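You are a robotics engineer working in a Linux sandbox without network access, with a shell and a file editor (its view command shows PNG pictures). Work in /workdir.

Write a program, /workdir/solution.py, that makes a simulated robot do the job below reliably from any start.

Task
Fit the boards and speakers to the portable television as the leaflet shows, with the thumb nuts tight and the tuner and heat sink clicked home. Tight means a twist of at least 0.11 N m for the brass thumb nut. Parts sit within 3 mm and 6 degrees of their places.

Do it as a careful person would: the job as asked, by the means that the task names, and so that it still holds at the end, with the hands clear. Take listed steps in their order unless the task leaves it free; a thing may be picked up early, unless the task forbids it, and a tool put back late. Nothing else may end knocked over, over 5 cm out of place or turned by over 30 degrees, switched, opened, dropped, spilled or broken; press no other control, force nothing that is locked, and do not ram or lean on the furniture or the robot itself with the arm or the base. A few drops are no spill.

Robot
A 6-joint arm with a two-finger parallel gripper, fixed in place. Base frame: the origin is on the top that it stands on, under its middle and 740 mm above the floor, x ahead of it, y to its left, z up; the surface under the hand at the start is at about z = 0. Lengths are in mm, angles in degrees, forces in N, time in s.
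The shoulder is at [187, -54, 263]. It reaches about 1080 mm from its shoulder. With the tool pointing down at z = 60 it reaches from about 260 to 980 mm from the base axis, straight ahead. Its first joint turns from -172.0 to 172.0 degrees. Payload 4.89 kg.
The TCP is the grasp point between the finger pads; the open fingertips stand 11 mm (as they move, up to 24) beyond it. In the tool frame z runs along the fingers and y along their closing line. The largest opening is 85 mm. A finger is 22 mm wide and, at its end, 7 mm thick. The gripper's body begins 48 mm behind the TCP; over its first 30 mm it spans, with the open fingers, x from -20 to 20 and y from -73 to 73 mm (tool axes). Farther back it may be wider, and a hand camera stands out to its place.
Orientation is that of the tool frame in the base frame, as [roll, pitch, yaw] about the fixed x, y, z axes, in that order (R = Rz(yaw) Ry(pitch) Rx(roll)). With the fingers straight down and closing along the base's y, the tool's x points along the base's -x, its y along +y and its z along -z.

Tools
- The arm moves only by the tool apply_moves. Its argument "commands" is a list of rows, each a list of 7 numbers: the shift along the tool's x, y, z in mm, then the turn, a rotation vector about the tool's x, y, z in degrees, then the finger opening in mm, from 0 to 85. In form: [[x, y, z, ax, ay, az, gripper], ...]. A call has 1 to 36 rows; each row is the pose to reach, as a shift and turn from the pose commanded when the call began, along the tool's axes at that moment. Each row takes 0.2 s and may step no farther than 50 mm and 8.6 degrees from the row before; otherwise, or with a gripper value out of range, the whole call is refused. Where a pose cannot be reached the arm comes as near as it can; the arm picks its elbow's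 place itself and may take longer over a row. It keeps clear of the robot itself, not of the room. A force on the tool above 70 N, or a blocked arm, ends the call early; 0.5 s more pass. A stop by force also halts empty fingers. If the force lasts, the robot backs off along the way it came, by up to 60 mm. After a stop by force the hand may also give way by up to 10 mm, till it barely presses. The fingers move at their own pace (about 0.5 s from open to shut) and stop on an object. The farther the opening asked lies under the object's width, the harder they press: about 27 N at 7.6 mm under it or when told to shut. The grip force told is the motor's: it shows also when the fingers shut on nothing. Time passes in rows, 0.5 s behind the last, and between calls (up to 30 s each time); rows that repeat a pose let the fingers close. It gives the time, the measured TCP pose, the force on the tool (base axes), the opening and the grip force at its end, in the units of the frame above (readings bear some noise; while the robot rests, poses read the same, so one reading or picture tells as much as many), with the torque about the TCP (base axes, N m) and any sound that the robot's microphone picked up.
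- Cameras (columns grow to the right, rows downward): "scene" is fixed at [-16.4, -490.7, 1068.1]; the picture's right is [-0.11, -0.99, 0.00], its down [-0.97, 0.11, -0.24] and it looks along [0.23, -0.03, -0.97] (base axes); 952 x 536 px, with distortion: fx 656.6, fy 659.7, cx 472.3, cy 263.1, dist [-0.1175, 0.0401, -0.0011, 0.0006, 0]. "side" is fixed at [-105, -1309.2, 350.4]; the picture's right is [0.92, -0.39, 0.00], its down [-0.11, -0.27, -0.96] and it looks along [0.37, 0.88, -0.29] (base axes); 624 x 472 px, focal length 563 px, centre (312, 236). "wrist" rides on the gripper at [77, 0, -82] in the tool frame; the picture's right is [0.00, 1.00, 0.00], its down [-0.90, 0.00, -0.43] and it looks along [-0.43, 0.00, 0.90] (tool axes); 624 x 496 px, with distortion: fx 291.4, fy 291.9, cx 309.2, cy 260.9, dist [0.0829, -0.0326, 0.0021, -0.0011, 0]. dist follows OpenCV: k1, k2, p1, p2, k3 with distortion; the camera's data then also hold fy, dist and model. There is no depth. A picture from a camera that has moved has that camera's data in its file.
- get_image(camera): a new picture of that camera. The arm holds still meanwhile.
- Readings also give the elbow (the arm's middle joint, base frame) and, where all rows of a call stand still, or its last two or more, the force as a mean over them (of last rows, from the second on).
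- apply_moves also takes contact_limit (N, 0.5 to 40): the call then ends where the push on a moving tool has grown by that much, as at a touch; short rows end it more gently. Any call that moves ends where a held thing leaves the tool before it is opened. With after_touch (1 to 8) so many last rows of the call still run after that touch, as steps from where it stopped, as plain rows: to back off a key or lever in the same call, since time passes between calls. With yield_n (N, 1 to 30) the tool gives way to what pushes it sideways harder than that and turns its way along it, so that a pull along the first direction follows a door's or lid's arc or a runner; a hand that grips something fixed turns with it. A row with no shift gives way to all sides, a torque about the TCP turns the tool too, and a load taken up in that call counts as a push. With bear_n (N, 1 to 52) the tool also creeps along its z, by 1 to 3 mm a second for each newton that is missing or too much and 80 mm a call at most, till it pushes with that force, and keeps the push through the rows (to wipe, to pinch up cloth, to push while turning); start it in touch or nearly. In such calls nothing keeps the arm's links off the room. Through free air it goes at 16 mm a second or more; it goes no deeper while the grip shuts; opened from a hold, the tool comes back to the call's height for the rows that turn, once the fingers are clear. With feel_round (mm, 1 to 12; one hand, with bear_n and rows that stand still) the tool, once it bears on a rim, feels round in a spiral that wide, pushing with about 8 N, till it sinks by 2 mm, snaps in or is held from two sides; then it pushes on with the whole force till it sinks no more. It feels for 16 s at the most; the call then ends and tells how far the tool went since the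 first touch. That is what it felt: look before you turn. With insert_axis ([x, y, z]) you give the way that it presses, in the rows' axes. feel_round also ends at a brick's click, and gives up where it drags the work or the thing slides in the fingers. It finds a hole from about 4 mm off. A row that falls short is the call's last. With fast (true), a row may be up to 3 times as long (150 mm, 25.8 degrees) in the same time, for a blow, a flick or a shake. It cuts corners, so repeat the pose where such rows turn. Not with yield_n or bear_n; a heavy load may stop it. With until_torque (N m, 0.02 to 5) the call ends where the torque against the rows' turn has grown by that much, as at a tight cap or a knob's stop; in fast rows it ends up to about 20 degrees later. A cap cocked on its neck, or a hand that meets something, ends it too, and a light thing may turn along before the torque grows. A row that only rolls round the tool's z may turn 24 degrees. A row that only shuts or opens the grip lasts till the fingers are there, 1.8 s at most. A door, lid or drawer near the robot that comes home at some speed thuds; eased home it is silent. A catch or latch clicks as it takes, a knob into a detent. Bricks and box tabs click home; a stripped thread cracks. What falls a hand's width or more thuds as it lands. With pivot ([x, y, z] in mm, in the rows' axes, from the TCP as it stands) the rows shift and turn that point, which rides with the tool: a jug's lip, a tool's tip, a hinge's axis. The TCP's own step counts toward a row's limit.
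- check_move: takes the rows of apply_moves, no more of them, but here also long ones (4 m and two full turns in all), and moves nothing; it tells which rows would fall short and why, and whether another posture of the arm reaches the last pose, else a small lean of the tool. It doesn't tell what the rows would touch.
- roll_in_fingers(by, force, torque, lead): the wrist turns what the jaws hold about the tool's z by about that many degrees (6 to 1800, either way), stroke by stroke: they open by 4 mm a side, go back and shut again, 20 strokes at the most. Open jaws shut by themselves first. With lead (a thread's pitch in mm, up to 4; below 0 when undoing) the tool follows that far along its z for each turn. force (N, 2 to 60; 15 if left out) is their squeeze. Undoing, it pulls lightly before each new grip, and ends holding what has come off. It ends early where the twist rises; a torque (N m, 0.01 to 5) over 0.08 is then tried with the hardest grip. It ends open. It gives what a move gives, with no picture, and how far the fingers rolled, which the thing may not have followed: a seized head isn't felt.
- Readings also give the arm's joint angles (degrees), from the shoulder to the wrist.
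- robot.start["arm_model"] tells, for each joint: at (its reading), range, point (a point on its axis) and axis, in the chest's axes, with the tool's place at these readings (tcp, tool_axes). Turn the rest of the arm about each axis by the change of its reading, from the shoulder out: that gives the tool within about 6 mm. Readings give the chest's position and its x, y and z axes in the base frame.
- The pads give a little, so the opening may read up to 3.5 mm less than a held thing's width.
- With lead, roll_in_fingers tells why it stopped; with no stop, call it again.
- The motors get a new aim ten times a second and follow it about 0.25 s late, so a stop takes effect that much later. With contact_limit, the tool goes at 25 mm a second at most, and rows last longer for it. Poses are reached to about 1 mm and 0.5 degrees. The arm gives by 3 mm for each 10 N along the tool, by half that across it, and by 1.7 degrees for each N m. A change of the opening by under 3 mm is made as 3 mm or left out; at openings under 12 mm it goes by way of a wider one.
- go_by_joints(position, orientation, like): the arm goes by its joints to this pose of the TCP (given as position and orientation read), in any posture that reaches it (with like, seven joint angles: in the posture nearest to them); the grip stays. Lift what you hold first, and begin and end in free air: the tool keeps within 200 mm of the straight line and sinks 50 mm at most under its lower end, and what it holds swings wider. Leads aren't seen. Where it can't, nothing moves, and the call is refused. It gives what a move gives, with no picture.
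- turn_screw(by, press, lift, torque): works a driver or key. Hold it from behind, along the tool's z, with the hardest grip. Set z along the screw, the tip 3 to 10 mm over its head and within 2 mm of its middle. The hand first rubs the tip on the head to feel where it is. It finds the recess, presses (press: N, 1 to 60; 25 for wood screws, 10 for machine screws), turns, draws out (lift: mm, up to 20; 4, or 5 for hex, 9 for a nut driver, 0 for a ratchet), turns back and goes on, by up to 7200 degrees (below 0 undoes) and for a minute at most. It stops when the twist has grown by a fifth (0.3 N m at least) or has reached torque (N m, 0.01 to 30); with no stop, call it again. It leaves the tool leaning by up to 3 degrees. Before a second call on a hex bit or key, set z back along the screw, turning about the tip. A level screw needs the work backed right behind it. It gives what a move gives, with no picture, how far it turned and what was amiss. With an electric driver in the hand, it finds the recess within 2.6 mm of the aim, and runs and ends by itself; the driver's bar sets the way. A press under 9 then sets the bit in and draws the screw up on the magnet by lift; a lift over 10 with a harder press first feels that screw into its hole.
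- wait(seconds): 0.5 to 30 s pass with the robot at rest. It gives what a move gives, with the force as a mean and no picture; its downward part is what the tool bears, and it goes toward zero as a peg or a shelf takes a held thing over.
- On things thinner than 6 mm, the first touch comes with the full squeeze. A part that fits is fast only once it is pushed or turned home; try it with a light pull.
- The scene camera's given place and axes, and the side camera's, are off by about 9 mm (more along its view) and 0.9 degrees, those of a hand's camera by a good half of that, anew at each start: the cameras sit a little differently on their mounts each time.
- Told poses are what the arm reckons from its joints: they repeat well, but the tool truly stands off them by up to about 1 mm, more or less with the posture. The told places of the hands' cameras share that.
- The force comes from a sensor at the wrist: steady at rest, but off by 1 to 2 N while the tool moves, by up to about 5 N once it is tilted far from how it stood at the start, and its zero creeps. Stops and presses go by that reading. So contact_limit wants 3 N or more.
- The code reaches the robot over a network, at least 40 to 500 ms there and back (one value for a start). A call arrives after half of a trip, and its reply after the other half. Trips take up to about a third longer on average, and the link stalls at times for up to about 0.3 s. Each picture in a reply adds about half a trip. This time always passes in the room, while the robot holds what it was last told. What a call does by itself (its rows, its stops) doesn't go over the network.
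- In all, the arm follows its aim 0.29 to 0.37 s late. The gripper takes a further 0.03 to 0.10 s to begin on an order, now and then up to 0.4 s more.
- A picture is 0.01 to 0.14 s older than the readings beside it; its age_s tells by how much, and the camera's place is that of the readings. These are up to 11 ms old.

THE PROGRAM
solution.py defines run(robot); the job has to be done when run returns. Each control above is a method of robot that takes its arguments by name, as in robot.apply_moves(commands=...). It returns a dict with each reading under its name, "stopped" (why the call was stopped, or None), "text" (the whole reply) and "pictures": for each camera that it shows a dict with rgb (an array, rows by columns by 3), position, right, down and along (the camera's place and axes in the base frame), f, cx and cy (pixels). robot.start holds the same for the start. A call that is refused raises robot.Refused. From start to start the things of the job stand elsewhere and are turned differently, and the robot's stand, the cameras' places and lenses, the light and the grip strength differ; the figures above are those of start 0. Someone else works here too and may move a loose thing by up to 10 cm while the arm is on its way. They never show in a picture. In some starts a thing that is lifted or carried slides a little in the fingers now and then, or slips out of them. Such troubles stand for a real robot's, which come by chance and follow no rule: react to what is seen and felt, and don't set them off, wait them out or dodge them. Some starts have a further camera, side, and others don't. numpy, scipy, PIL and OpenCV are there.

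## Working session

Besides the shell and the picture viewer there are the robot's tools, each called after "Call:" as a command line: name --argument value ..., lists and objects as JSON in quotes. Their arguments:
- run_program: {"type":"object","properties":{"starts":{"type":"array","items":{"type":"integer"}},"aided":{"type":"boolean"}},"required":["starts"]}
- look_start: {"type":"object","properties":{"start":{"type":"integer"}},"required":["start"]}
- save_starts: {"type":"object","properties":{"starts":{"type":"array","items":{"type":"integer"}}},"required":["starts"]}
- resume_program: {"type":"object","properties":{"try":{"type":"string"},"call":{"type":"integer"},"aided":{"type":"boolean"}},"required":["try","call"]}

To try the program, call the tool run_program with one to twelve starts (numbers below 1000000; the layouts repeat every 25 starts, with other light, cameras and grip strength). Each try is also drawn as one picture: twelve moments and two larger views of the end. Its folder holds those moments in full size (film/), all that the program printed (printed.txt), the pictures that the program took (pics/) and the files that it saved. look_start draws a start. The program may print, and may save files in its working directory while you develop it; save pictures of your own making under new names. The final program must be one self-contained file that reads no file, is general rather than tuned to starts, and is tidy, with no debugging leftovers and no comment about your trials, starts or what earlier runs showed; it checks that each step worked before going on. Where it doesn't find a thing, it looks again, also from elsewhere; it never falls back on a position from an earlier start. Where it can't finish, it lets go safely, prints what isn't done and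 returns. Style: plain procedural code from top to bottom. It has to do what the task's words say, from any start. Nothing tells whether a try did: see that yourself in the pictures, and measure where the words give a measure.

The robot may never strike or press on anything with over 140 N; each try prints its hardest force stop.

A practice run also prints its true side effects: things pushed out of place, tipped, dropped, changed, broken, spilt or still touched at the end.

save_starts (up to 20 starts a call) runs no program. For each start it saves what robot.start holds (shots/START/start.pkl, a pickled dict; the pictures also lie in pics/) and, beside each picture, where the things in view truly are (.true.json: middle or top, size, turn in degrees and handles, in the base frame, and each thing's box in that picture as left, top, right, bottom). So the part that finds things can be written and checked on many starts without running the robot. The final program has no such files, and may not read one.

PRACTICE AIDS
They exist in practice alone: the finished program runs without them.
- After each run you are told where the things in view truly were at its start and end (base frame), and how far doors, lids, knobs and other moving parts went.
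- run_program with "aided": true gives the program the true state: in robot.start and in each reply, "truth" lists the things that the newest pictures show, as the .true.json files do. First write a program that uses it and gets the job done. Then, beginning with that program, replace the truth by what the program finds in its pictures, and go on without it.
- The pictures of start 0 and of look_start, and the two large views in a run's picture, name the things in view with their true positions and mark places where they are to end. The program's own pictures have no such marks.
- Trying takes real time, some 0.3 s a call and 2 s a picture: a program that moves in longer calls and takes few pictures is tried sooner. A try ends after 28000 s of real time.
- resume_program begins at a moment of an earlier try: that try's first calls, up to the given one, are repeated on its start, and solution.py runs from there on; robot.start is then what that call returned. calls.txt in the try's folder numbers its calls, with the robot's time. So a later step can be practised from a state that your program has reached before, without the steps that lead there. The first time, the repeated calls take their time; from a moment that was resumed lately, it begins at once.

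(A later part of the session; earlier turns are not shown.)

```bash
cd /workdir && cat src/g_kinds.py src/h_see.py
```

```text
# ---------------------------------------------------------------- the kinds of parts

FACES = [np.eye(4), turn(y=90), turn(y=-90), turn(x=90), turn(x=-90), turn(x=180)]
ACROSS = (90, 270)


def pinches(width, floor, x=0.0, y=0.0, yaws=(0,), cost=0.0, leans=(12, 24, 36, 48, 58)):
    """Grips from above across a thing's y (turned by yaw), with the fingertips' lowest corner at the floor."""
    grips = []
    for yaw, lean, (play, tight) in product(yaws, (0, *leans, *np.negative(leans)), ((14, 0), (7, 6))):
        corner = np.sign(lean)
        tips = shift(x, y, floor + 5 * abs(np.sin(np.radians(lean)))) @ turn(z=yaw) @ turn(y=-lean) @ DOWN
        grips.append(Bag(pose=tips @ shift(-6 * corner, 0, -finger_length(width)), width=width, opening=min(width + play, 85),
                         release=min(width + play / 3 + 2, 85), cost=cost + tight + 0.5 * abs(lean) + 4 * abs(corner)))
    return grips


def edge_pinches(*places):
    return [grip for x in places for grip in pinches(56, -4, x, 0, BOTH, abs(x) / 5)]


def lying(size, face):
    """The pose of a body of this size that lies on a face, with its middle over the origin."""
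    return shift(0, 0, np.abs(face[2, :3]) @ size / 2) @ face @ shift(0, 0, -size[2] / 2)


def resting(kind, grip):
    """The most upright pose in which a grip can set a thing down, and how far it must drop for the hand to clear the table."""
    upright = (face for face in FACES if (face @ grip.pose)[2, 2] < -0.45 and abs((face @ grip.pose)[2, 1]) < 0.4)
    pose = lying(kind.size, next(upright, FACES[0]))
    return pose, max(3 - lowest(pose @ grip.pose, hand_shape(grip.release)), 0)


def rescue_grips(size, faces):
    """Grips for a thing that has fallen over."""
    grips = []
    for face in faces:
        length, width, height = np.abs(face[:3, :3]) @ size
        for (across, yaws), floor in product(((width, BOTH), (length, ACROSS)), np.arange(2, 0.7 * height, height / 5)):
            for grip in pinches(across, floor, 0, 0, yaws, 60 + 2 * floor, (20, 33, 45)):
                grips.append(Bag(**{**vars(grip), "pose": inv(lying(size, face)) @ grip.pose}))
    return grips


def make_kind(name, model, size, turns, entry, seat, clear, flips, look, grips):
    """size: its body's box. turns: in how many ways it fits its place. entry: how far it slides on.

    seat: how high over its place it may bear once it has slid on. clear: the least support of a sighting.
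    flips: the turns that its outline leaves open.
    """
    board, ring, boxes = size[0] > 100, turns > 2, pack_boxes([(model, np.eye(4))])
    faces = [] if board else FACES[1:3] + FACES[5:] if ring else FACES[1:]
    grips = [grip for grip in grips + rescue_grips(size, faces)
             if gap_to_boxes(place_balls(grip.pose, hand_shape(grip.width + 4)), boxes) > 0.7]
    if ring:
        lies = [turn(y=angle) for angle in range(0, 181 if model is NUT else 91, 45)]
    else:
        lean = min(1200 / size[0], 30)
        lies = FACES[:1] + faces + [turn(x=20), turn(x=-20), turn(y=lean), turn(y=-lean)]
    return Bag(name=name, model=model, plain=Bag(**{**vars(model), "weight": model.weight ** 0.3}), size=np.array(size),
               radius=norm(model.points[:, :2], axis=1).max(), board=board, ring=ring, snaps=model is TUNER or model is SINK, entry=entry, seat=seat,
               clear=clear, flips=flips, look=look, lies=lies, grips=sorted(grips, key=lambda grip: grip.cost),
               spins=[turn(z=angle) for angle in np.arange(turns) * 360 / turns],
               slack=np.array([4, 4, 8 * board, 10 * board, 5 * board, 5 * (not ring)]))


ANY, GREY, DARK = (-3, 3), (-0.13, 0.16), (-0.25, 0.25)
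BROWN_TINT, GREEN_TINT = [(0.07, 0.45), (-0.6, -0.15), ANY], [(-0.9, -0.18), (-0.5, 0), ANY]
KINDS = Bag(
    brown=make_kind(
        "brown supply board", BROWN, (200, 56, THICK), 1, 12, 4, 0.72, BOTH,
        make_look([oblong(200, 56)], THICK, 3, range(0, 180, 3), BROWN_TINT),
        edge_pinches(0, 25, -25, 50, -50) + pinches(30, 12, 0, 0, ACROSS, 25) + pinches(22, 12, 0, 0, BOTH, 25)),
    green=make_kind(
        "green signal board", GREEN, (200, 56, THICK), 1, 12, 4, 0.6, BOTH,
        make_look([oblong(200, 56)], THICK, 3, range(0, 180, 3), GREEN_TINT),
        edge_pinches(23, -23, 50, -50) + pinches(17.5, 4, 0, 21.7, ACROSS, 40) + pinches(13, 7, 0, 21.7, BOTH, 50)),
    speaker=make_kind(
        "slim speaker", SPEAKER, (74, 34, 24), 2, 10, 3.5, 0.45, (0,),
        make_look([oval(62, 28), oblong(74, 34)], 24, 2, range(0, 180, 9), [GREY, GREY, (-2, 0.25)]),
        pinches(34, 8) + pinches(34, 8, 20, cost=20) + pinches(34, 8, -20, cost=20) + pinches(74, 15, 0, 0, (90,), 25)
        + pinches(18, 2, 52, cost=60) + pinches(18, 2, -52, cost=60)),
    tuner=make_kind(
        "tuner", TUNER, (36, 24, 16), 1, 5, 3.4, 0.62, BOTH,
        make_look([oblong(35.7, 23.7)], 16, 2, range(0, 180, 12), [GREY, GREY, (0, 3)]),
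        pinches(36, 7, 0, 0, ACROSS) + pinches(24, 7, 9, 0, BOTH, 15)),
    sink=make_kind(
        "heat sink", SINK, (30, 30, 18), 2, 5, 3.4, 0.5, (0, 90),
        make_look([oblong(30, 30)], 18, 2, range(0, 90, 10), [DARK, DARK, (-3, -0.35)]),
        pinches(30, 8, 0, 0, (90,)) + pinches(30, 8, cost=5)),
    nut=make_kind(
        "brass thumb nut", NUT, (19.4, 19.4, 14), 24, 10.4, 6.3, 0.78, (0,),
        make_look([disc(19.7)], 14, 1, [0], [(-0.12, 0.45), (-0.9, 0.1), (-0.6, 3)]), pinches(19.4, 6)),
    bush=make_kind(
        "blue bush", BUSH, (15, 15, 10), 24, 20, 5, 0.68, (0,),
        make_look([disc(15)], 10, 1, [0], [(-0.8, -0.28), (0.33, 0.9), ANY]), pinches(15, 2)),
    spacer=make_kind(
        "white spacer", SPACER, (13, 13, 12), 24, 24, 5, 0.72, (0,),
        make_look([disc(13)], 12, 1, [0], [GREY, GREY, (0, 3)]), pinches(13, 2)))


# ---------------------------------------------------------------- finding the parts

def loose(kind):
    return [part for part in state.parts if part.kind is kind]


def tints(view, points):
    """Redness and blueness at points, with 0 for brightness."""
    log = sample(view.log, project(view, points)[None])[0]
    return np.c_[log[:, [0, 2]] - log[:, [1]] - state.white, np.zeros(len(log))]


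def right_way_round(kind, view, score, pose):
    """How likely a part is turned this way: the tuner tells by its brass socket, the heat sink by its fins."""
    if kind is KINDS.tuner:
        points = carry(pose, [(-8, y, z) for y in (-15, -18, -21) for z in (9, 11)])
        points = points[shown(view, points, [(TUNER_CASE, pose)])]
        return np.mean(tints(view, points) @ [1, -1, 0]) if len(points) else 0.25
    return scan(SINK_TOP, [pose], [view], 0, 1)[0][0] if kind is KINDS.sink else score


def settle(kind, view, found, others):
    """Fit a kind's model to a spotted outline, which may be its top or its foot. Returns its pose and the support."""
    fits = []
    nudges = (-3, 0, 3) if len(kind.look.yaws) > 1 else (0,)
    for rest, level in [(2, THICK), (16, THICK)] if kind.board else [(0, kind.look.height), (0, 3)]:
        place = shift(*along_sight(view.eye[:3, 3], found.point, rest + level) - level * UP)
        ranked = [scan(kind.model, [place @ turn(z=found.yaw + flip + nudge) for nudge in nudges], [view], 6 + 4.5 * kind.board, 1.5)[0]
                  for flip in kind.flips]
        ranked.sort(key=lambda result: -right_way_round(kind, view, *result))
        reaches = (6, 4, 3, 2, 1.5) if kind.board else (3, 2, 1.5)
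        fits += [fit(kind.model, pose, [view], kind.slack, reaches, others) for _, pose in ranked[:1 + kind.board]]
    return best_of(fits)


def in_view(part, view, others, share, slant):
    """Whether at least this share of a part would show, at a slant from straight above of no more than this."""
    sight = view.eye[:3, 3] - part.pose[:3, 3]
    return norm(sight[:2]) < slant * sight[2] and shown(view, carry(part.pose, part.kind.model.points[::3]), others).mean() >= share


def on_a_board(kind, pose, view):
    """Whether a small thing is ringed by a board's colour, as the board's own components are."""
    ring = carry(pose, np.c_[np.r_[disc(2 * kind.radius + 14), disc(2 * kind.radius + 34)], np.full(48, 13)])
    ring = ring[shown(view, ring, state.fixtures[1:])]
    colours = tints(view, ring) if len(ring) else np.zeros((1, 3))
    return np.mean(np.maximum(likeness(colours, BROWN_TINT), likeness(colours, GREEN_TINT))) > 0.35


def overlap(a, b):
    middle = np.array([[*carry(a.pose, a.kind.model.boxes[0, :3]), 5]])
    return gap_to_boxes(middle, pack_boxes([(b.kind.model, b.pose)]), 0.3) < 0


def sightings(view):
    """The loose parts that a view shows, the large kinds first."""
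    height = view.eye[2, 3]
    flat = make_map(view, 13, 0.9 * height + 20, max(height / 290, 0.8), state.fixtures)
    parts = []
    for kind in vars(KINDS).values():
        for found in spot(kind.look, flat, 8 if kind.ring else 4 if kind is KINDS.speaker else 2):
            guess = Bag(kind=kind, pose=shift(*found.point[:2]))
            if any(overlap(guess, other) for other in parts) or kind.radius < 30 and on_a_board(kind, guess.pose, view):
                continue
            others = state.fixtures + [(other.kind.model, other.pose) for other in parts]
            pose, support = settle(kind, view, found, others[1:])
            part = Bag(kind=kind, pose=pose, support=support, trouble=0)
            if support * min(found.score / 0.35 + kind.board, 1) > kind.clear and in_view(part, view, others[1:], 0.7, 1.0) and not any(overlap(part, other) for other in parts):
                parts.append(part)
    return parts


def take_stock(view):
    """Bring the list of loose parts up to date with a view."""
    seen, kept = sightings(view), []
    others = state.fixtures[1:] + [(part.kind.model, part.pose) for part in seen]
    for old in state.parts:
        same = [new for new in seen if overlap(old, new) or overlap(new, old)]
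        for new in same:
            new.trouble = old.trouble
        if not same and (not in_view(old, view, others, 0.95, 0.65) or scan(old.kind.plain, [old.pose], [view], 3, 1)[0][0] > 0.22):
            kept.append(old)
    state.parts = seen + kept


# ---------------------------------------------------------------- finding a part that has fallen

def middle(part):
    return carry(part.pose, part.kind.size * UP / 2)


def ground_under(eye, point):
    """The level of the first broad surface that a line of sight through a point meets."""
    boxes, level = pack_boxes(state.fixtures), 0.0
    for centre, axes, half in zip(boxes.middle, boxes.axes, boxes.size):
        top = centre[2] + half[2]
        local = (along_sight(eye, point, top + 4) - centre) @ axes
        if level < top < 75 and axes[2, 2] > 0.99 and half[:2].min() > 12.5 and np.all(np.abs(local[:2]) < half[:2]):
            level = top
    return level


def suspect(kind, view, before, others):
    """Where most has changed to a kind's colour since an earlier picture from the same place, as a part, or None."""
    flat = make_map(view, 8, 1.1 * view.eye[2, 3], 1.2, others)
    change = cv2.GaussianBlur(sample(view.log, project(view, flat.points)) - sample(before.log, project(before, flat.points)), (0, 0), 1.2)
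    change = np.clip(norm(change - np.median(change[flat.visible > 0.5], axis=0), axis=2) / 0.08 - 0.6, 0, 1) * (flat.visible > 0.99)
    score = cv2.GaussianBlur(change * (0.1 + likeness(flat.colours, kind.look.colour)), (0, 0), 0.45 * kind.radius / flat.pitch)
    while score.max() > 0.16:
        y, x = np.unravel_index(score.argmax(), score.shape)
        eye = view.eye[:3, 3]
        point = along_sight(eye, flat.points[y, x], ground_under(eye, flat.points[y, x]) + kind.size[2] / 2)
        part = Bag(kind=kind, pose=shift(*point - kind.size * UP / 2), support=0, trouble=-1, eye=eye)
        log("suspect", kind.name, point, score.max())
        if all(norm(point - known)> kind.radius + 5 for known in state.duds + [middle(other) for other in loose(kind)]):
            return part
        cv2.circle(score, (int(x), int(y)), int(1.5 * kind.radius / flat.pitch), 0, -1)
    return None


def come_to_rest(kind, pose):
    """The pose itself, or, where it is nearly so, the pose that lies flat on a face and on the surface beneath."""
    centre = carry(pose, kind.size * UP / 2)
    axis = max(np.r_[pose[:3, :3].T, -pose[:3, :3].T], key=lambda axis: axis[2])
    if kind.board or axis[2] < np.cos(np.radians(min(240 / kind.radius, 12))):
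        return pose
    level = turn(*np.degrees(cross(axis, UP))) @ shift(*-centre) @ pose
    height = ground_under(centre + 100 * UP, centre) + np.abs(level[2, :3]) @ kind.size / 2
    return shift(*centre[:2], height if centre[2] < height + 3 else centre[2]) @ level


def settle_stray(part, views):
    """Fit a part's model near its place in every way that it may lie. Returns the part as it lies, or None."""
    kind, fits = part.kind, []
    eye, point = getattr(part, "eye", middle(part) + 100 * UP), middle(part)
    ground, grade = ground_under(eye, point), 1 + kind.radius / 60
    for lie in kind.lies:
        rest = lying(kind.size, lie)
        half = carry(rest, kind.size * UP / 2)[2]
        yaws = [0] if kind.ring and abs(lie[2, 2]) > 0.99 else np.arange(0, 360, min(500 / kind.radius, 15))
        guesses = [shift(*along_sight(eye, point, ground + rise + half) - half * UP) @ turn(z=yaw) @ rest
                   for rise in np.arange(0, 30, 6 * grade) for yaw in yaws]
        for _, pose in scan(kind.plain, guesses, views, 7 + 0.22 * kind.radius, 1.4 * grade)[:3]:
            pose, support = fit(kind.plain, pose, views, [2, 2, 3, 7, 7, 5 * (not kind.ring)], (3 * grade, 2 * grade, 2, 1.5))
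            fits.append((Bag(kind=kind, pose=come_to_rest(kind, pose), support=support, trouble=part.trouble), match(kind.plain, pose, views)))
    found, score = best_of(fits)
    log("stray", kind.name, [(round(tilt(p.pose)), round(float(s), 2)) for p, s in sorted(fits, key=lambda f: -f[1])[:7]], rp(found.pose), found.support)
    return found if score > 0.24 else None
```

```bash
cd /workdir && cat src/i_plan.py src/k_job.py dev/m5.py dev/wrap.py mk.sh
```

```text
# ---------------------------------------------------------------- choosing a grip

APPROACH, HOVER = 55.0, 14.0


def stances(kind, pose, grip, away, hand, boxes):
    """The ways to stand at a part's pose with a grip and at the stand-off from it, each with a cost for tight room."""
    found = []
    for spin, side in product(kind.spins[::12] if kind.ring and tilt(pose) > 20 else kind.spins, (1, -1)):
        tool = pose @ spin @ grip.pose
        joints = joints_for(tool, side) if tool[2, 2] < -0.45 else None
        gap = -1 if joints is None else path_gap(line(away(tool), tool, 20)[::-1] + [away(tool)], side, hand, boxes)
        if gap > 0.8:
            has_exit = cache(partial(ways_up, away(tool), side, hand, boxes))
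            found.append(Bag(spin=spin, pose=tool, side=side, joints=joints, cost=40 * np.exp(-gap / 2.5), has_exit=has_exit))
    return found


def pick_stances(kind, pose, grip, boxes):
    hand = np.r_[hand_shape(grip.opening), hand_shape(grip.width + 2)]
    return stances(kind, pose, grip, lambda tool: tool @ shift(0, 0, -APPROACH), hand, boxes)


def place_stances(kind, goal, grip, boxes):
    return stances(kind, goal, grip, lambda tool: shift(0, 0, kind.entry + HOVER) @ tool, hand_shape(grip.release), boxes)


def choose_grip(kind, pose, goal, boxes):
    """The cheapest grip that takes a part from a pose and lets it be set at the goal (if there is one), or None."""
    best = None
    for grip in kind.grips:
        if best and grip.cost + 8 > best.cost:
            break
        picks = pick_stances(kind, pose, grip, boxes)
        places = picks if goal is None or not picks else place_stances(kind, goal, grip, boxes)
        cost = grip.cost
        if goal is None and picks:
            rest, drop = resting(kind, grip)
            cost += 2 * tilt(rest) + 3 * drop
        plans = [Bag(grip=grip, pick=pick, place=place, cost=cost + pick.cost + place.cost + effort(pick.joints, state.joints)
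                     + 2 * effort(place.joints, pick.joints)) for pick, place in product(picks, places)]
        plans = sorted(plans + [best] * bool(best), key=lambda plan: plan.cost)
        best = next((plan for plan in plans if plan.pick.has_exit() and plan.place.has_exit()), None)
    return best


def make_plan(part, goal):
    """A grip that brings the part to the goal, or else any grip, with which it can be put in a better place."""
    boxes = obstacles(part)
    return choose_grip(part.kind, part.pose, goal, boxes) or choose_grip(part.kind, part.pose, None, boxes)


def spare_places(kind):
    """Free places on the table where the arm works well, the best first."""
    boxes, places = pack_boxes(things()[1:]), []
    for x, y, yaw in product(range(-480, 481, 40), range(-280, 121, 40), range(0, 360, 45)):
        place = state.tv @ shift(x, y) @ turn(z=yaw)
        room = gap_to_boxes(place_balls(place, load_shape(kind.model, np.eye(4))), boxes, 0.3)
        if room > 10:
            places.append((abs(norm(place[:2, 3] - SHOULDER[:2]) - 520) - 4 * min(room, 50), len(places), place))
    return [place for *_, place in sorted(places)]


# ---------------------------------------------------------------- the job

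SIGNAL_BOARD = shift(50, -2, PLATE + 12)
STEPS = ([(KINDS.spacer, shift(*stud, PLATE)) for stud in STUDS]
         + [(KINDS.brown, shift(-50, 70, PLATE + 12)), (KINDS.green, SIGNAL_BOARD)]
         + [(KINDS.nut, shift(*stud, PLATE + 12 + THICK)) for stud in STUDS]
         + [(KINDS.tuner, SIGNAL_BOARD @ shift(-30, -8, THICK)), (KINDS.sink, SIGNAL_BOARD @ shift(31, -6, THICK))]
         + [(KINDS.bush, shift(*peg, PLATE)) for peg in PEGS]
         + [(KINDS.speaker, shift(x, -78, PLATE)) for x in (-90, 90)])


def job(robot,first=0,skip=()):
    for n,(kind,place) in list(enumerate(STEPS))[first:]:
        if n in skip: continue
        watch_tv();keep(n)
        if not fit_part(kind,state.tv@place,sum(k is kind for k,_ in STEPS[n:])): print('FAILED',n,kind.name);return
    watch_tv();print('ALL DONE')
def run(robot):
    robot=Counted(robot);begin(robot)
    try:
        if not find_tv() or not calibrate(): print('NO TV');return
        find_leaflet();state.lookouts=list(survey(BENCH_SPOTS,380));job(robot)
    except Exception:
        import traceback;t=traceback.format_exc();log(t);print('CRASH',t.splitlines()[-1])
    finally: dump()
import pickle, time, os
np.set_printoptions(suppress=True, linewidth=220, precision=2)
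def rp(p): return np.r_[p[:3,3],heading(p),tilt(p)]
def log(*a): print(f"[{CALLS[0]} {state.reply['t']:.0f}]",*[round(float(x),2) if isinstance(x,(float,np.floating)) else x for x in a],file=open('log.txt','a'))
CALLS=[0];TRUTH={}
class Counted:
    def __init__(s,r): s.r=r;s.start=r.start;s.Refused=r.Refused
    def __getattr__(s,n):
        def f(**k):
            CALLS[0]+=1
            r=getattr(s.r,n)(**k)
            if n=='get_image' and r.get('truth') is not None: TRUTH[CALLS[0]]=r['truth']
            if isinstance(r,dict) and n!='check_move' and ('heard' in r['text'] or r.get('stopped') and not k.get('contact_limit')): log('  !',n,r.get('stopped'),r.get('heard'),np.round(r['position']))
            return r
        return f
def thin(v): return Bag(**{**vars(v),'rgb':np.round(v.rgb).astype(np.uint8),'log':None,'grain':None})
def thick(v): v.rgb=v.rgb.astype(np.float32);v.log=np.log(v.rgb+10);return v
def keep(tag):
    d={k:v for k,v in vars(state).items() if k not in('robot','reply')}
    for k in('lookouts','tv_views'): d[k]=[thin(v) for v in d.get(k,[])]
    if tag: d['lookouts']=None
    pickle.dump((d,CALLS[0]),open(f'state_{tag}.pkl','wb'));log('KEPT',tag)
def restore(robot,path):
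    d,CALLS[0]=pickle.load(open(path,'rb'));vars(state).update(d);state.robot=robot;note(robot.start)
    state.lookouts=[thick(v) for v in pickle.load(open(os.path.dirname(path)+'/state_0.pkl','rb'))[0]['lookouts']];state.tv_views=[thick(v) for v in state.tv_views]
    for p in state.parts: p.kind=[k for k in vars(KINDS).values() if k.name==p.kind.name][0]

_snap=snap;VIEWS=[]
def snap():
    v=_snap();v.call=CALLS[0];VIEWS.append(dict(call=CALLS[0],told=v.told,tool=state.tool,opening=state.reply['opening'],mount=state.mount));return v
def dump():
    pickle.dump((VIEWS,{k:v for k,v in vars(state).items() if k in('tv','mount','white','fixtures')}),open('views.pkl','wb'));pickle.dump(TRUTH,open('truth.pkl','wb'))
#!/bin/bash
cd /workdir; cat src/[a-x]_*.py dev/wrap.py dev/$1.py > solution.py; python3 -m pyflakes solution.py 2>/dev/null; python3 -c "import solution"
```

```bash
cd /workdir && cat src/j_handle.py
```

```text
# ---------------------------------------------------------------- searching

BENCH_SPOTS = [(-370, 150), (-370, -80), (0, -240), (330, -200), (330, 130)]
MORE_SPOTS = [(0, 140), (200, 140), (-200, 140), (330, 260), (-370, 290), (450, -40), (280, -40), (450, -260), (200, -260),
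              (-200, -260), (-450, -240), (-480, 30)]


def survey(spots, distance):
    """Look at spots of the bench, the nearest first. Yields each view."""
    points = [carry(state.tv, (x, y, 0)) for x, y in spots]
    while points:
        points.sort(key=lambda point: norm(point[:2] - state.tool[:2, 3]))
        view = look_at(points.pop(0), distance)
        if view:
            take_stock(view)
            log("survey", {n: len(loose(k)) for n, k in vars(KINDS).items() if loose(k)})
            yield view


def watch_tv():
    """Picture the television as it is now, so that a part that falls on it later will stand out."""
    view = look_at(carry(state.tv, (0, -10, PLATE)), 370)
    state.tv_views = [view] if view else []


def search(kind, due):
    """Look again from the earlier viewpoints, then from new ones, till the parts that are due are accounted for."""
    lookouts = [(view, []) for view in state.tv_views] + [(view, [(TV_SPACE, state.tv)]) for view in state.lookouts]
    for before, screens in sorted(lookouts, key=lambda lookout: apart(lookout[0].eye, state.tool)):
        if not travel(before.tool, before.side, before.grip):
            continue
        view = snap()
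        take_stock(view)
        log("search", kind.name, len(loose(kind)), due, before.call)
        if len(loose(kind)) >= due:
            return True
        part = suspect(kind, view, before, screens)
        if part:
            state.parts.append(part)
            state.fumbled.add(kind.name)
            return True
    state.duds.clear()
    return any(len(loose(kind)) >= due for _ in survey(MORE_SPOTS, 280))


def forget(part):
    state.parts = [other for other in state.parts if other is not part]


def look_closely(part, goal):
    """Look at a part from close by; from two sides where it may have fallen over. Returns it, or None, and the views."""
    kind, point = part.kind, middle(part)
    if kind.name in state.fumbled:
        views = [look_at(point, 165 + kind.radius, None, 25)]
        rolled = state.joints - [0, 0, 0, 0, 0, np.copysign(110, state.joints[5])]
        views.append(look_at(point, 165 + kind.radius, rolled, 25))
    else:
        plan = make_plan(part, goal)
        views = [look_at(part.pose[:3, 3], 190 + 0.7 * kind.radius, plan and plan.pick.joints)]
    views = [view for view in views if view]
    for view in views:
        take_stock(view)
    if kind.name in state.fumbled:
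        forget(part)
        found = views and settle_stray(part, views)
        if found:
            state.parts = [other for other in state.parts if not overlap(other, found)] + [found]
            return found, views
        state.duds.append(point)
    near = [other for other in loose(kind) if norm(middle(other) - point) < 25]
    if not near: log("NOT SEEN", kind.name)
    return min(near, key=lambda other: norm(middle(other) - point), default=None), views


# ---------------------------------------------------------------- picking up

def holding():
    return state.held is not None and abs(state.reply["opening"] - state.held.width) < 4.5


def creep(goal, limit, step=2.0):
    """Go straight to a tool pose till the push reaches the limit. Returns how far above it the tool stopped."""
    start = state.aim
    if not follow(line(start, goal, step) + [goal], contact_limit=limit):
        way = goal[:3, 3] - start[:3, 3]
        state.aim = blend(start, goal, np.clip((state.tool[:3, 3] - start[:3, 3]) @ way / (way @ way + 1e-9), 0, 1))
    log("creep", state.tool[:3, 3] - goal[:3, 3], state.reply["contact_force"], (state.reply["stopped"] or "")[:30], state.reply.get("heard"))
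    return state.tool[2, 3] - goal[2, 3]


def comes_free():
    """Try the held part with a light pull. Returns whether it came along."""
    return creep(shift(0, 0, 8) @ state.aim, 7, 4) > -2.5


def let_go(opening):
    """Open the fingers and draw them up and away."""
    set_fingers(min(opening, 85))
    state.held = None
    clear = shift(0, 0, 12) @ state.aim @ shift(0, 0, -12)
    follow(line(state.aim, clear, 12) + line(clear, shift(0, 0, 33) @ clear, 25))


def pick_up(part, views, goal):
    """Check that the part is still there, grip it and check the grip. Returns whether it is held."""
    kind, plan = part.kind, make_plan(part, goal)
    if not plan or not travel(plan.pick.pose @ shift(0, 0, -APPROACH), plan.pick.side, plan.grip.opening):
        log("NO WAY" if plan else "NO PLAN", kind.name, rp(part.pose))
        part.trouble += 1
        return False
    log("look", kind.name, rp(part.pose), part.support, "grip", plan.grip.cost, plan.grip.width, "cost", plan.cost, plan.pick.side)
    forget(part)
    view, others, usual = snap(), things()[1:], min(kind.clear, part.support)
    slack = kind.slack / 2 if kind.board or tilt(part.pose) < 1 else np.array([1, 1, 1, 2, 2, 2 * (not kind.ring)])
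    pose, support = fit(kind.model, part.pose @ plan.pick.spin, [view], slack, others=others)
    log("hover", rp(pose), support)
    if support < 0.75 * usual or apart(pose, part.pose) > 4:
        log("MOVED")
        return False
    pose = fit(kind.model, pose, [view, *views], slack + [0, 0, 1, 0, 0, 0], (2, 1.5), others)[0]
    tool = pose @ plan.grip.pose
    if go_straight(tool @ shift(0, 0, -30), 25) and creep(tool, 6, 5) < 2.5:
        set_fingers(plan.grip.width - 9)
        seen, support = fit(kind.model, pose, [snap()], slack * [0.8, 0.8, 0.2, 0.2, 0.4, 0.8], others=others)
        log("grip", state.reply["opening"], state.reply["finger_force"], state.reply["contact_force"], to_row(inv(pose) @ seen), support)
        state.held = Bag(kind=kind, pose=inv(seen) @ state.tool, width=plan.grip.width, release=plan.grip.release)
        if holding() and support > 0.4 * usual and comes_free():
            return True
    log("MISSED")
    state.fumbled.add(kind.name)
    let_go(plan.grip.opening)
    return False


# ---------------------------------------------------------------- setting parts in place

def measure_hold(view):
    """Find how the held part sits in the fingers now."""
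    held = state.held
    pose, frame = state.tool @ inv(held.pose), state.tool @ shift(0, 0, 18)
    same = fit(held.kind.model, pose, [view], [0.5, 0.4, 0.5, 0.5, 1, 0.5 * (not held.kind.ring)], frame=frame)
    log("hand", to_row(inv(frame) @ same[0] @ inv(pose) @ frame), same[1], state.reply["opening"])
    held.pose = inv(same[0]) @ state.tool


def aim_at(goal, view):
    """The goal as this view of the television has it."""
    others = state.fixtures[3:] + [(state.held.kind.model, state.tool @ inv(state.held.pose))]
    tv, support = fit(TV, state.tv, [view], [1, 1, 1, 0.1, 0.1, 0.15], (3, 2, 1.5), others, goal)
    log("tv", to_row(inv(goal) @ tv @ inv(state.tv) @ goal), support)
    return tv @ inv(state.tv) @ goal if support > 0.4 else goal


def carry_over(goal):
    """Bring the held part over a goal. Returns the goal turned as the part will come down on it, or None."""
    kind = state.held.kind
    options = place_stances(kind, goal, state.held, obstacles())
    for stance in sorted(options, key=lambda stance: stance.cost + effort(stance.joints, state.joints))[:3]:
        if holding() and travel(shift(0, 0, kind.entry + HOVER) @ stance.pose, stance.side):
            return goal @ stance.spin
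    log("CARRY FAILED", len(options), state.reply["stopped"], state.reply["opening"], rp(state.tool))
    return None


def feel_in():
    """Feel round for the hole with the held part, pressing straight down."""
    down = (-UP @ state.aim[:3, :3]).tolist()
    note(state.robot.apply_moves(commands=rows_for([state.aim] * 3), bear_n=8, feel_round=4, insert_axis=down))
    log("felt", state.tool[:3, 3] - state.aim[:3, 3], state.reply["contact_force"], state.reply["stopped"])
    state.aim = state.tool


def click_home():
    """Push the held part down till it snaps in. Returns whether it was heard to, or else resists a light pull."""
    if "snap" not in state.sounds:
        creep(shift(0, 0, -12) @ state.aim, 24, 0.6)
    go_straight(shift(0, 0, 0.3 * max(state.reply["contact_force"][2], 0)) @ state.aim)
    return "snap" in state.sounds or not comes_free()


def set_on(goal):
    """Carry the held part over its goal, slide it on, click it home if it snaps, and let go. Returns whether that worked."""
    held, kind = state.held, state.held.kind
    goal = carry_over(goal)
    state.sounds.clear()
    for _ in range(2 * (goal is not None)):
        view = snap()
        measure_hold(view)
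        tool = aim_at(goal, view) @ held.pose
        go_straight(shift(0, 0, kind.entry + 3) @ tool, 6)
        if not holding():
            break
        if creep(shift(0, 0, -1.5) @ tool, 5) - 1.5 > kind.seat and holding():
            log("BLOCKED", state.tool[2, 3] - tool[2, 3])
            feel_in()
        if holding() and state.tool[2, 3] - tool[2, 3] < kind.seat and (not kind.snaps or click_home()):
            let_go(held.release)
            return True
        go_straight(shift(0, 0, kind.entry + HOVER + tool[2, 3] - state.aim[2, 3]) @ state.aim, 6)
    return False


def put_aside(goal):
    """Set the held part down on the table, if possible where a new grip will bring it to the goal, and let go."""
    held, kind, boxes = state.held, state.held.kind, obstacles()
    rest, drop = resting(kind, held)
    places = (shift(0, 0, drop) @ place @ rest for place in spare_places(kind))
    places = list(islice((place for place in places if place_stances(kind, place, held, boxes)), 24))
    good = (place for place in places if tilt(rest) < 1 and choose_grip(kind, shift(0, 0, -drop) @ place, goal, boxes))
    for place in chain(islice(good, 2), places[::8]):
        place = carry_over(place)
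        if not holding():
            return
        if place is not None:
            measure_hold(snap())
            creep(shift(0, 0, -2) @ place @ held.pose, 5)
            break
    else:
        creep(shift(0, 0, -state.tool[2, 3]) @ state.aim, 5, 5)
    pose = shift(0, 0, 2 - drop) @ state.tool @ inv(held.pose)
    log("PUT ASIDE", rp(pose), drop)
    if holding():
        state.parts.append(Bag(kind=kind, pose=pose, support=0, trouble=0))
    let_go(held.release)


def tighten(goal):
    """Run the nut on the stud down with the wrist and tighten it. Returns whether the twist was reached."""
    boxes, hand = obstacles(), hand_shape(30)
    options = []
    for side in (1, -1):
        tools = [shift(0, 0, 5.5) @ goal @ spin @ KINDS.nut.grips[0].pose for spin in KINDS.nut.spins]
        joints = [joints_for(tool, side) for tool in tools]
        free = {round(j[5]): clearance(j, hand, boxes, 3) > 2 for j in joints if j is not None}
        for tool, j in zip(tools, joints):
            if j is not None and free[round(j[5])]:
                room = min([abs(roll - j[5]) for roll in free if not free[roll]] + [172 - abs(j[5]), 125])
                options.append((effort(j, state.joints) - room / 3, len(options), tool, side))
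    for _, _, tool, side in sorted(options)[:3]:
        if travel(shift(0, 0, 20) @ tool, side, 28) and creep(tool, 6, 5) < 2:
            break
    else:
        return False
    for _ in range(3):
        note(state.robot.roll_in_fingers(by=1440, force=15, torque=0.15, lead=0.8))
        state.aim, state.grip = state.tool, 28
        log("rolled", state.reply.get("fingers rolled"), state.reply["stopped"], state.reply.get("heard"), state.tool[2, 3] - tool[2, 3], state.joints[5])
        tight = "torque" in (state.reply["stopped"] or "")
        if tight:
            break
    let_go(28)
    return tight


def off_goal(kind, pose, goal):
    """How far the farthest edge of a part lies from where it belongs."""
    points = kind.model.points
    return min(norm(carry(pose, points) - carry(goal @ spin, points), axis=1).max() for spin in kind.spins)


def seated(kind, goal):
    """Whether a picture shows the part at its goal."""
    views = [snap()]
    poses = [fit(kind.model, shift(0, 0, z) @ goal, views, [0.3, 0.3, 2, 1, 1, 0.5], others=state.fixtures[2:])[0] for z in (0, 3)]
    pose, score = best_of((pose, match(kind.plain, pose, views)) for pose in poses)
    log("seat", to_row(inv(goal) @ pose), score, off_goal(kind, pose, goal))
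    return score > 0.15 and off_goal(kind, pose, goal) < 2.5


def fit_part(kind, goal, due):
    """Fetch one of the parts of this kind that are still due and fit it at the goal. Returns whether that worked."""
    vain = 0
    for _ in range(16):
        if len(loose(kind)) < due and vain < 2:
            vain += not search(kind, due)
        if not loose(kind):
            continue
        part, views = look_closely(min(loose(kind), key=lambda part: 1000 * part.trouble + apart(part.pose, goal)), goal)
        if part is None:
            continue
        there = not kind.snaps and off_goal(kind, part.pose, goal) < 3.5 + 4.5 * (kind is KINDS.nut)
        if there:
            forget(part)
        elif not pick_up(part, views, goal):
            continue
        elif not set_on(goal):
            if holding():
                put_aside(goal)
            else: log("SLIP", rp(state.tool))
            state.held = None
            state.fumbled.add(kind.name)
            continue
        if tighten(goal) and seated(kind, goal) if kind is KINDS.nut else there or seated(kind, goal) or kind.snaps:
            state.fixtures.append((kind.model, goal))
            state.duds.clear()
            return True
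        log("NOT SEATED")
        state.parts.append(Bag(kind=kind, pose=goal, support=0, trouble=-1))
        state.fumbled.add(kind.name)
    return False
```

View /workdir/start0/pics/000_scene.png

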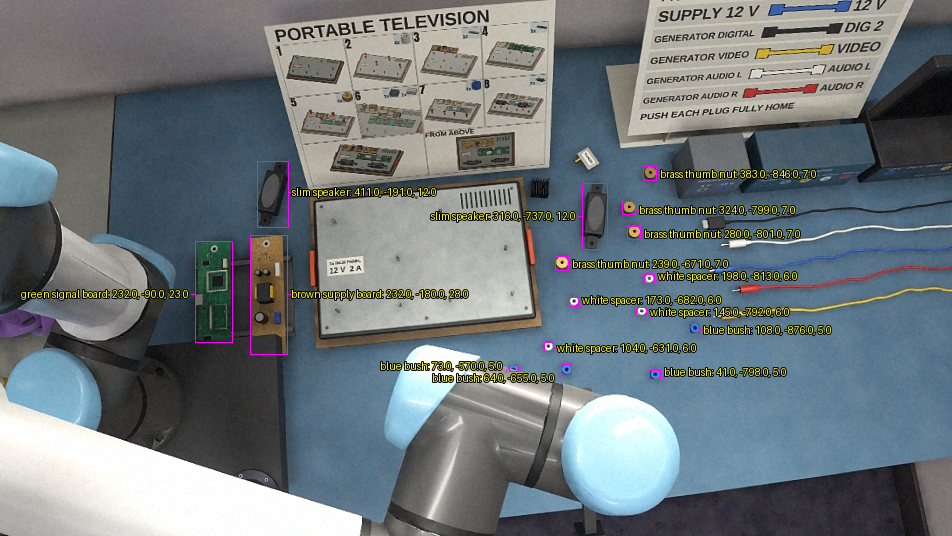

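```bash
cd /workdir && ls; ls runs | tail -20; ls dev; cat dev/dv.py dev/w7.py dev/m8.py dev/w5.py dev/u9.py; ls runs/021_start287; grep -c . runs/021_start287/calls.txt
```

```text
bak
dev
mk.sh
pics
runs
shots
solution.py
src
start0
017_start204
017_start214
018_start225
018_start226
018_start227
018_start228
018_start229
018_start230
018_start231
018_start232
019_start231
020_start250
020_start256
020_start262
020_start267
021_start275
021_start276
021_start281
021_start287
022_start287
ba.py
ba2.py
cal0.pkl
dv.py
e1.py
e2.py
e3.py
e4.py
e5.py
fake.py
kin0.py
lib0.py
m1.py
m2.py
m3.py
m4.py
m5.py
m6.py
m7.py
m8.py
meas.py
overlay.py
t1.py
t2.py
t3.py
t4.py
t5.py
t6.py
t7.py
t8.py
t9.py
u1.py
u2.py
u3.py
u4.py
u5.py
u6.py
u7.py
u8.py
u9.py
v1.py
v2.py
v3.py
v4.py
v5.py
vis0.py
w1.py
w2.py
w3.py
w4.py
w5.py
w6.py
w7.py
wrap.py
import sys,glob,json,pickle,os
sys.path.insert(0,'/workdir/dev')
exec(''.join(open(f).read() for f in sorted(glob.glob('/workdir/src/[a-x]_*.py'))))
np.set_printoptions(suppress=True,linewidth=200,precision=2)
def told(c):
    T=np.eye(4);T[:3,:3]=Rotation.from_matrix(np.array([c['right'],c['down'],c['along']]).T).as_matrix();T[:3,3]=c['position'];return T
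def oldviews(run):
    X,_=pickle.load(open('/workdir/dev/cal0.pkl','rb'));vs=[]
    for o in pickle.load(open(f'/workdir/runs/{run}/out.pkl','rb')):
        v=make_view(o['c'],told(o['c'])@to_pose(X));v.raw=told(o['c']);v.r=o['r']
        T=np.eye(4);T[:3,:3]=Rotation.from_euler('xyz',o['r']['orientation'],degrees=True).as_matrix();T[:3,3]=o['r']['position'];v.screens=[(hand_model(o['r']['opening']),T)];vs.append(v)
    return vs
def show(view,items,zoom=3,pad=12,size=None,gain=1):
    pts=[edges_seen(m,p,view) for m,p in items];allp=np.concatenate([p[1] for p in pts])
    if not len(allp): return np.zeros((size or 50,size or 50,3),np.uint8)
    lo=allp.min(0)-pad;hi=allp.max(0)+pad
    if size: zoom=size/max(hi-lo);mid=(lo+hi)/2;lo=mid-size/zoom/2;dim=(size,size)
    else: dim=tuple(((hi-lo)*zoom).astype(int))
    M=np.array([[zoom,0,-lo[0]*zoom],[0,zoom,-lo[1]*zoom]])
    im=cv2.warpAffine(np.clip(255*(view.rgb[:,:,::-1]/255)**(1/gain),0,255).astype(np.uint8),M,dim,flags=cv2.INTER_CUBIC)
    for q in allp: cv2.circle(im,tuple(np.round((q-lo)*zoom*16).astype(int)),16,(255,0,255),-1,cv2.LINE_AA,4)
    return im
def sheet(ims,cols,name='a'):
    h=max(i.shape[0] for i in ims);w=max(i.shape[1] for i in ims)
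    out=np.zeros((h*((len(ims)+cols-1)//cols),w*cols,3),np.uint8)
    for k,i in enumerate(ims): out[k//cols*h:k//cols*h+i.shape[0],k%cols*w:k%cols*w+i.shape[1]]=i
    cv2.imwrite(f'/workdir/pics/{name}.png',out)
def rp(p): return np.r_[p[:3,3],heading(p),tilt(p)]
def measure_rect(views,pose,L,Wd,x,y,z,sign,kind=None,zs=0.01):
    kind=kind or oblong;v=np.array([L,Wd,x,y,z],float)
    for reach in (4,3,2,1.5,1.5):
        m=make_model([mark(kind(*v[:4]),v[4],sign)],1.5);A=[];b=[]
        for view in views:
            s,px,n=edges_seen(m,pose,view)
            if not len(s): continue
            o,c=find_edges(view,px,n,m.sign[s],reach);P=m.points[s];J=[]
            for d in (np.c_[(P[:,0]-v[2])/v[0],0*P[:,:2]],np.c_[0*P[:,0],(P[:,1]-v[3])/v[1],0*P[:,0]],[1,0,0],[0,1,0],[0,0,1]):
                J.append(((project(view,carry(pose,P+.01*np.array(d)))-px)*n).sum(1)/.01)
            w=np.sqrt(c/(1+(o/reach*2)**2)**2);A.append(np.transpose(J)*w[:,None]);b.append(o*w)
        if not A: return None
        A=np.concatenate(A);b=np.concatenate(b);v+=np.linalg.solve(A.T@A+np.diag([.01,.01,.01,.01,1/zs**2]),A.T@b)
    return v
log=print
class Lazy:
    def __init__(s,run):
        s.d=glob.glob(f'/workdir/runs/{run}')[0];V,S=pickle.load(open(s.d+'/views.pkl','rb'));vars(state).update(S);state.parts=[];state.held=None;s.S=S
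        s.V={o['call']:o for o in V}
        fs=sorted((f for f in glob.glob(s.d+'/pics/*_wrist.png') if not f.endswith('/000_wrist.png')),key=lambda f:int(os.path.basename(f).split('_')[0]))
        if len(fs)!=len(V): print('pics',len(fs),len(V))
        s.F=dict(zip(s.V,fs))
    def __contains__(s,c): return c in s.F
    def __getitem__(s,call):
        f,o=s.F[call],s.V[call];c=json.load(open(f[:-3]+'json'));c['rgb']=cv2.imread(f)[:,:,::-1]
        v=make_view(c,o['told']@s.S['mount'],[(hand_model(o['opening']),o['tool'])]);v.told=o['told'];v.tool=o['tool'];v.call=call;v.file=f;return v
def loadrun(run):
    L=Lazy(run);return [L[c] for c in L.F]
NAMES={'white spacer':'spacer','blue bush':'bush','brass thumb nut':'nut','brown supply board':'brown','green signal board':'green','silver tuner':'tuner','black heat sink':'sink','slim speaker':'speaker'}
def truth(start):
    out=[]
    for f in glob.glob(f'/workdir/shots/{start%25}/pics/*.true.json'):
        for t in json.load(open(f))['things']:
            if t['name'] in NAMES and not any(o[0]==NAMES[t['name']] and norm(np.subtract(o[1],t['centre']))<3 for o in out): out.append((NAMES[t['name']],np.array(t['centre']),t['yaw'],t.get('tilt',0)))
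    return out
def loadstate(run,n):
    S,_=pickle.load(open(f'/workdir/runs/{run}/state_{n}.pkl','rb'));vars(state).update(S)
    for p in state.parts: p.kind=[k for k in vars(KINDS).values() if k.name==p.kind.name][0]
from dv import *
loadstate('021_start287',16)
part=max(loose(KINDS.speaker),key=lambda p:p.pose[0,3]);goal=state.tv@STEPS[16][1]
plan=make_plan(part,goal);print(plan.pick.joints,joints_for(plan.pick.pose@shift(0,0,-APPROACH),1),joints_for(plan.pick.pose@shift(0,0,-16),1),rp(plan.pick.pose))
print(rp(part.pose),[rp(p.pose) for p in loose(KINDS.speaker)])
def run(robot):
    robot=Counted(robot);restore(robot,'/workdir/runs/021_start287/state_16.pkl');state.aim=state.tool;state.grip=85
    print(state.joints)
    t=state.aim@shift(0,0,30)
    print(robot.check_move(commands=rows_for(line(state.aim,t,5)))['text'][:600])
    creep(t,6,5);print(state.reply['text'][:900])
    state.aim=state.tool
    go_straight(state.aim@shift(0,0,8),2);print(state.joints,state.reply['text'][:300])
from dv import *
import time
E=pickle.load(open('/tmp/events.pkl','rb'))
K={k.name:k for k in vars(KINDS).values()}
log=lambda *a:None
for n in map(int,sys.argv[1:]):
    e=E[n];kind=K[e['kind']]
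    state.fixtures=e['fixtures'];state.white=e['white'];state.parts=[Bag(kind=K[k],pose=p) for k,p in e['parts']];state.tv=state.fixtures[2][1]
    state.joints=joints_for(state.tv@shift(0,0,200)@DOWN@turn(z=1),1)
    eye=e['views'][0].eye[:3,3];pt=e['at']+[.1*kind.radius+2,-2,0];pt=along_sight(eye,pt,ground_under(eye,pt)+kind.size[2]/2)
    t0=time.time();p=settle_stray(Bag(kind=kind,pose=shift(*pt-kind.size*UP/2),eye=eye,trouble=0),e['views'][1:]);t1=time.time()
    if not p: print(n,kind.name,'NONE');continue
    goal=state.tv@[pl for k,pl in STEPS if k is kind][0];direct=choose_grip(kind,p.pose,goal,obstacles());plan=direct or make_plan(p,goal)
    print(n,kind.name.split()[-1],e['tl'],'->',round(tilt(p.pose)),np.round(middle(p)-e['at']),f'{t1-t0:.0f}s','direct' if direct else 'aside',plan and (round(plan.cost),plan.grip.width,round(180-tilt(plan.pick.pose)),round(tilt(resting(kind,plan.grip)[0])),round(resting(kind,plan.grip)[1])),f'{time.time()-t1:.0f}s',flush=True)
from overlay import tvpose
exec(open('/workdir/dev/dv.py').read())
import time,sys
rows=pickle.load(open('/tmp/rows.pkl','rb'))
G=shift(50,-2,46)
JOBS=[('spacer',shift(*a,PLATE)) for a in STUDS]+[('brown',shift(-50,70,46)),('green',G)]+[('nut',shift(*a,47.6)) for a in STUDS]+[('sink',G@shift(31,-6,THICK)),('tuner',G@shift(-30,-8,THICK))]+[('bush',shift(*a,PLATE)) for a in PEGS]+[('speaker',shift(x,-78,PLATE)) for x in(-90,90)]
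for L in map(int,sys.argv[1:]):
    o,R=tvpose(L);tv=np.eye(4);tv[:3,:3]=R;tv[:3,3]=o;state.fixtures=[(TABLE,np.eye(4)),(STAND,np.eye(4))];place_room(tv,tv@shift(*{2:(9,164),3:(-2,172),9:(-52,161),18:(-92,169),22:(-19,153),11:(14,155),21:(-3,161),4:(0,172),10:(0,173),14:(0,172),19:(-7,165),0:(22,148)}.get(L,(0,172)))@LEAN)
    state.parts=[];state.joints=joints_for(tv@shift(0,0,200)@DOWN@turn(z=1),1);t0=time.time();out=[]
    mine=[r for r in rows if r[1]%25==L]
    for k,c,yaw,tl in truth(L):
        if k in('tuner','sink'): continue
        p=shift(*c[:2],{'brown':c[2]-12.2,'green':c[2]-7}.get(k,0))@turn(z=yaw)
        m=[r for r in mine if r[0]==k]
        if k in('brown','green') and m: p=min(m,key=lambda r:r[-3])[-2]
        elif tl: out.append(f'({k} tilt {tl} unknown)')
        state.parts.append(Bag(kind=getattr(KINDS,k),pose=p))
    for k in('tuner','sink'):
        m=[r for r in mine if r[0]==k]
        if m: state.parts.append(Bag(kind=getattr(KINDS,k),pose=m[0][-2]))
    for k,place in JOBS:
        kind=getattr(KINDS,k);c=[p for p in state.parts if p.kind is kind];goal=tv@place
        if c:
            part=min(c,key=lambda p:apart(p.pose,goal));t=time.time();plan=make_plan(part,goal)
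            if plan is None: out.append(f'NO {k} {part.pose[:2,3].round()}')
            else:
                if plan.goal is not goal or plan.grip.cost>12 or plan.pick.cost+plan.place.cost>12: out.append(f"{k}{'*STAGE' if plan.goal is not goal else ''} g{plan.grip.cost:.0f} p{plan.pick.cost:.0f}/{plan.place.cost:.0f} {time.time()-t:.0f}s")
                state.joints=plan.place.joints
            state.parts=[p for p in state.parts if p is not part]
        state.fixtures.append((kind.model,goal))
    print(L,f'{time.time()-t0:.0f}s',out,flush=True)
calls.txt
film
film.png
log.txt
pics
printed.txt
solution.py
state_0.pkl
state_1.pkl
state_10.pkl
state_11.pkl
state_12.pkl
state_13.pkl
state_14.pkl
state_15.pkl
state_16.pkl
state_2.pkl
state_3.pkl
state_4.pkl
state_5.pkl
state_6.pkl
state_7.pkl
state_8.pkl
state_9.pkl
truth.pkl
views.pkl
711
```

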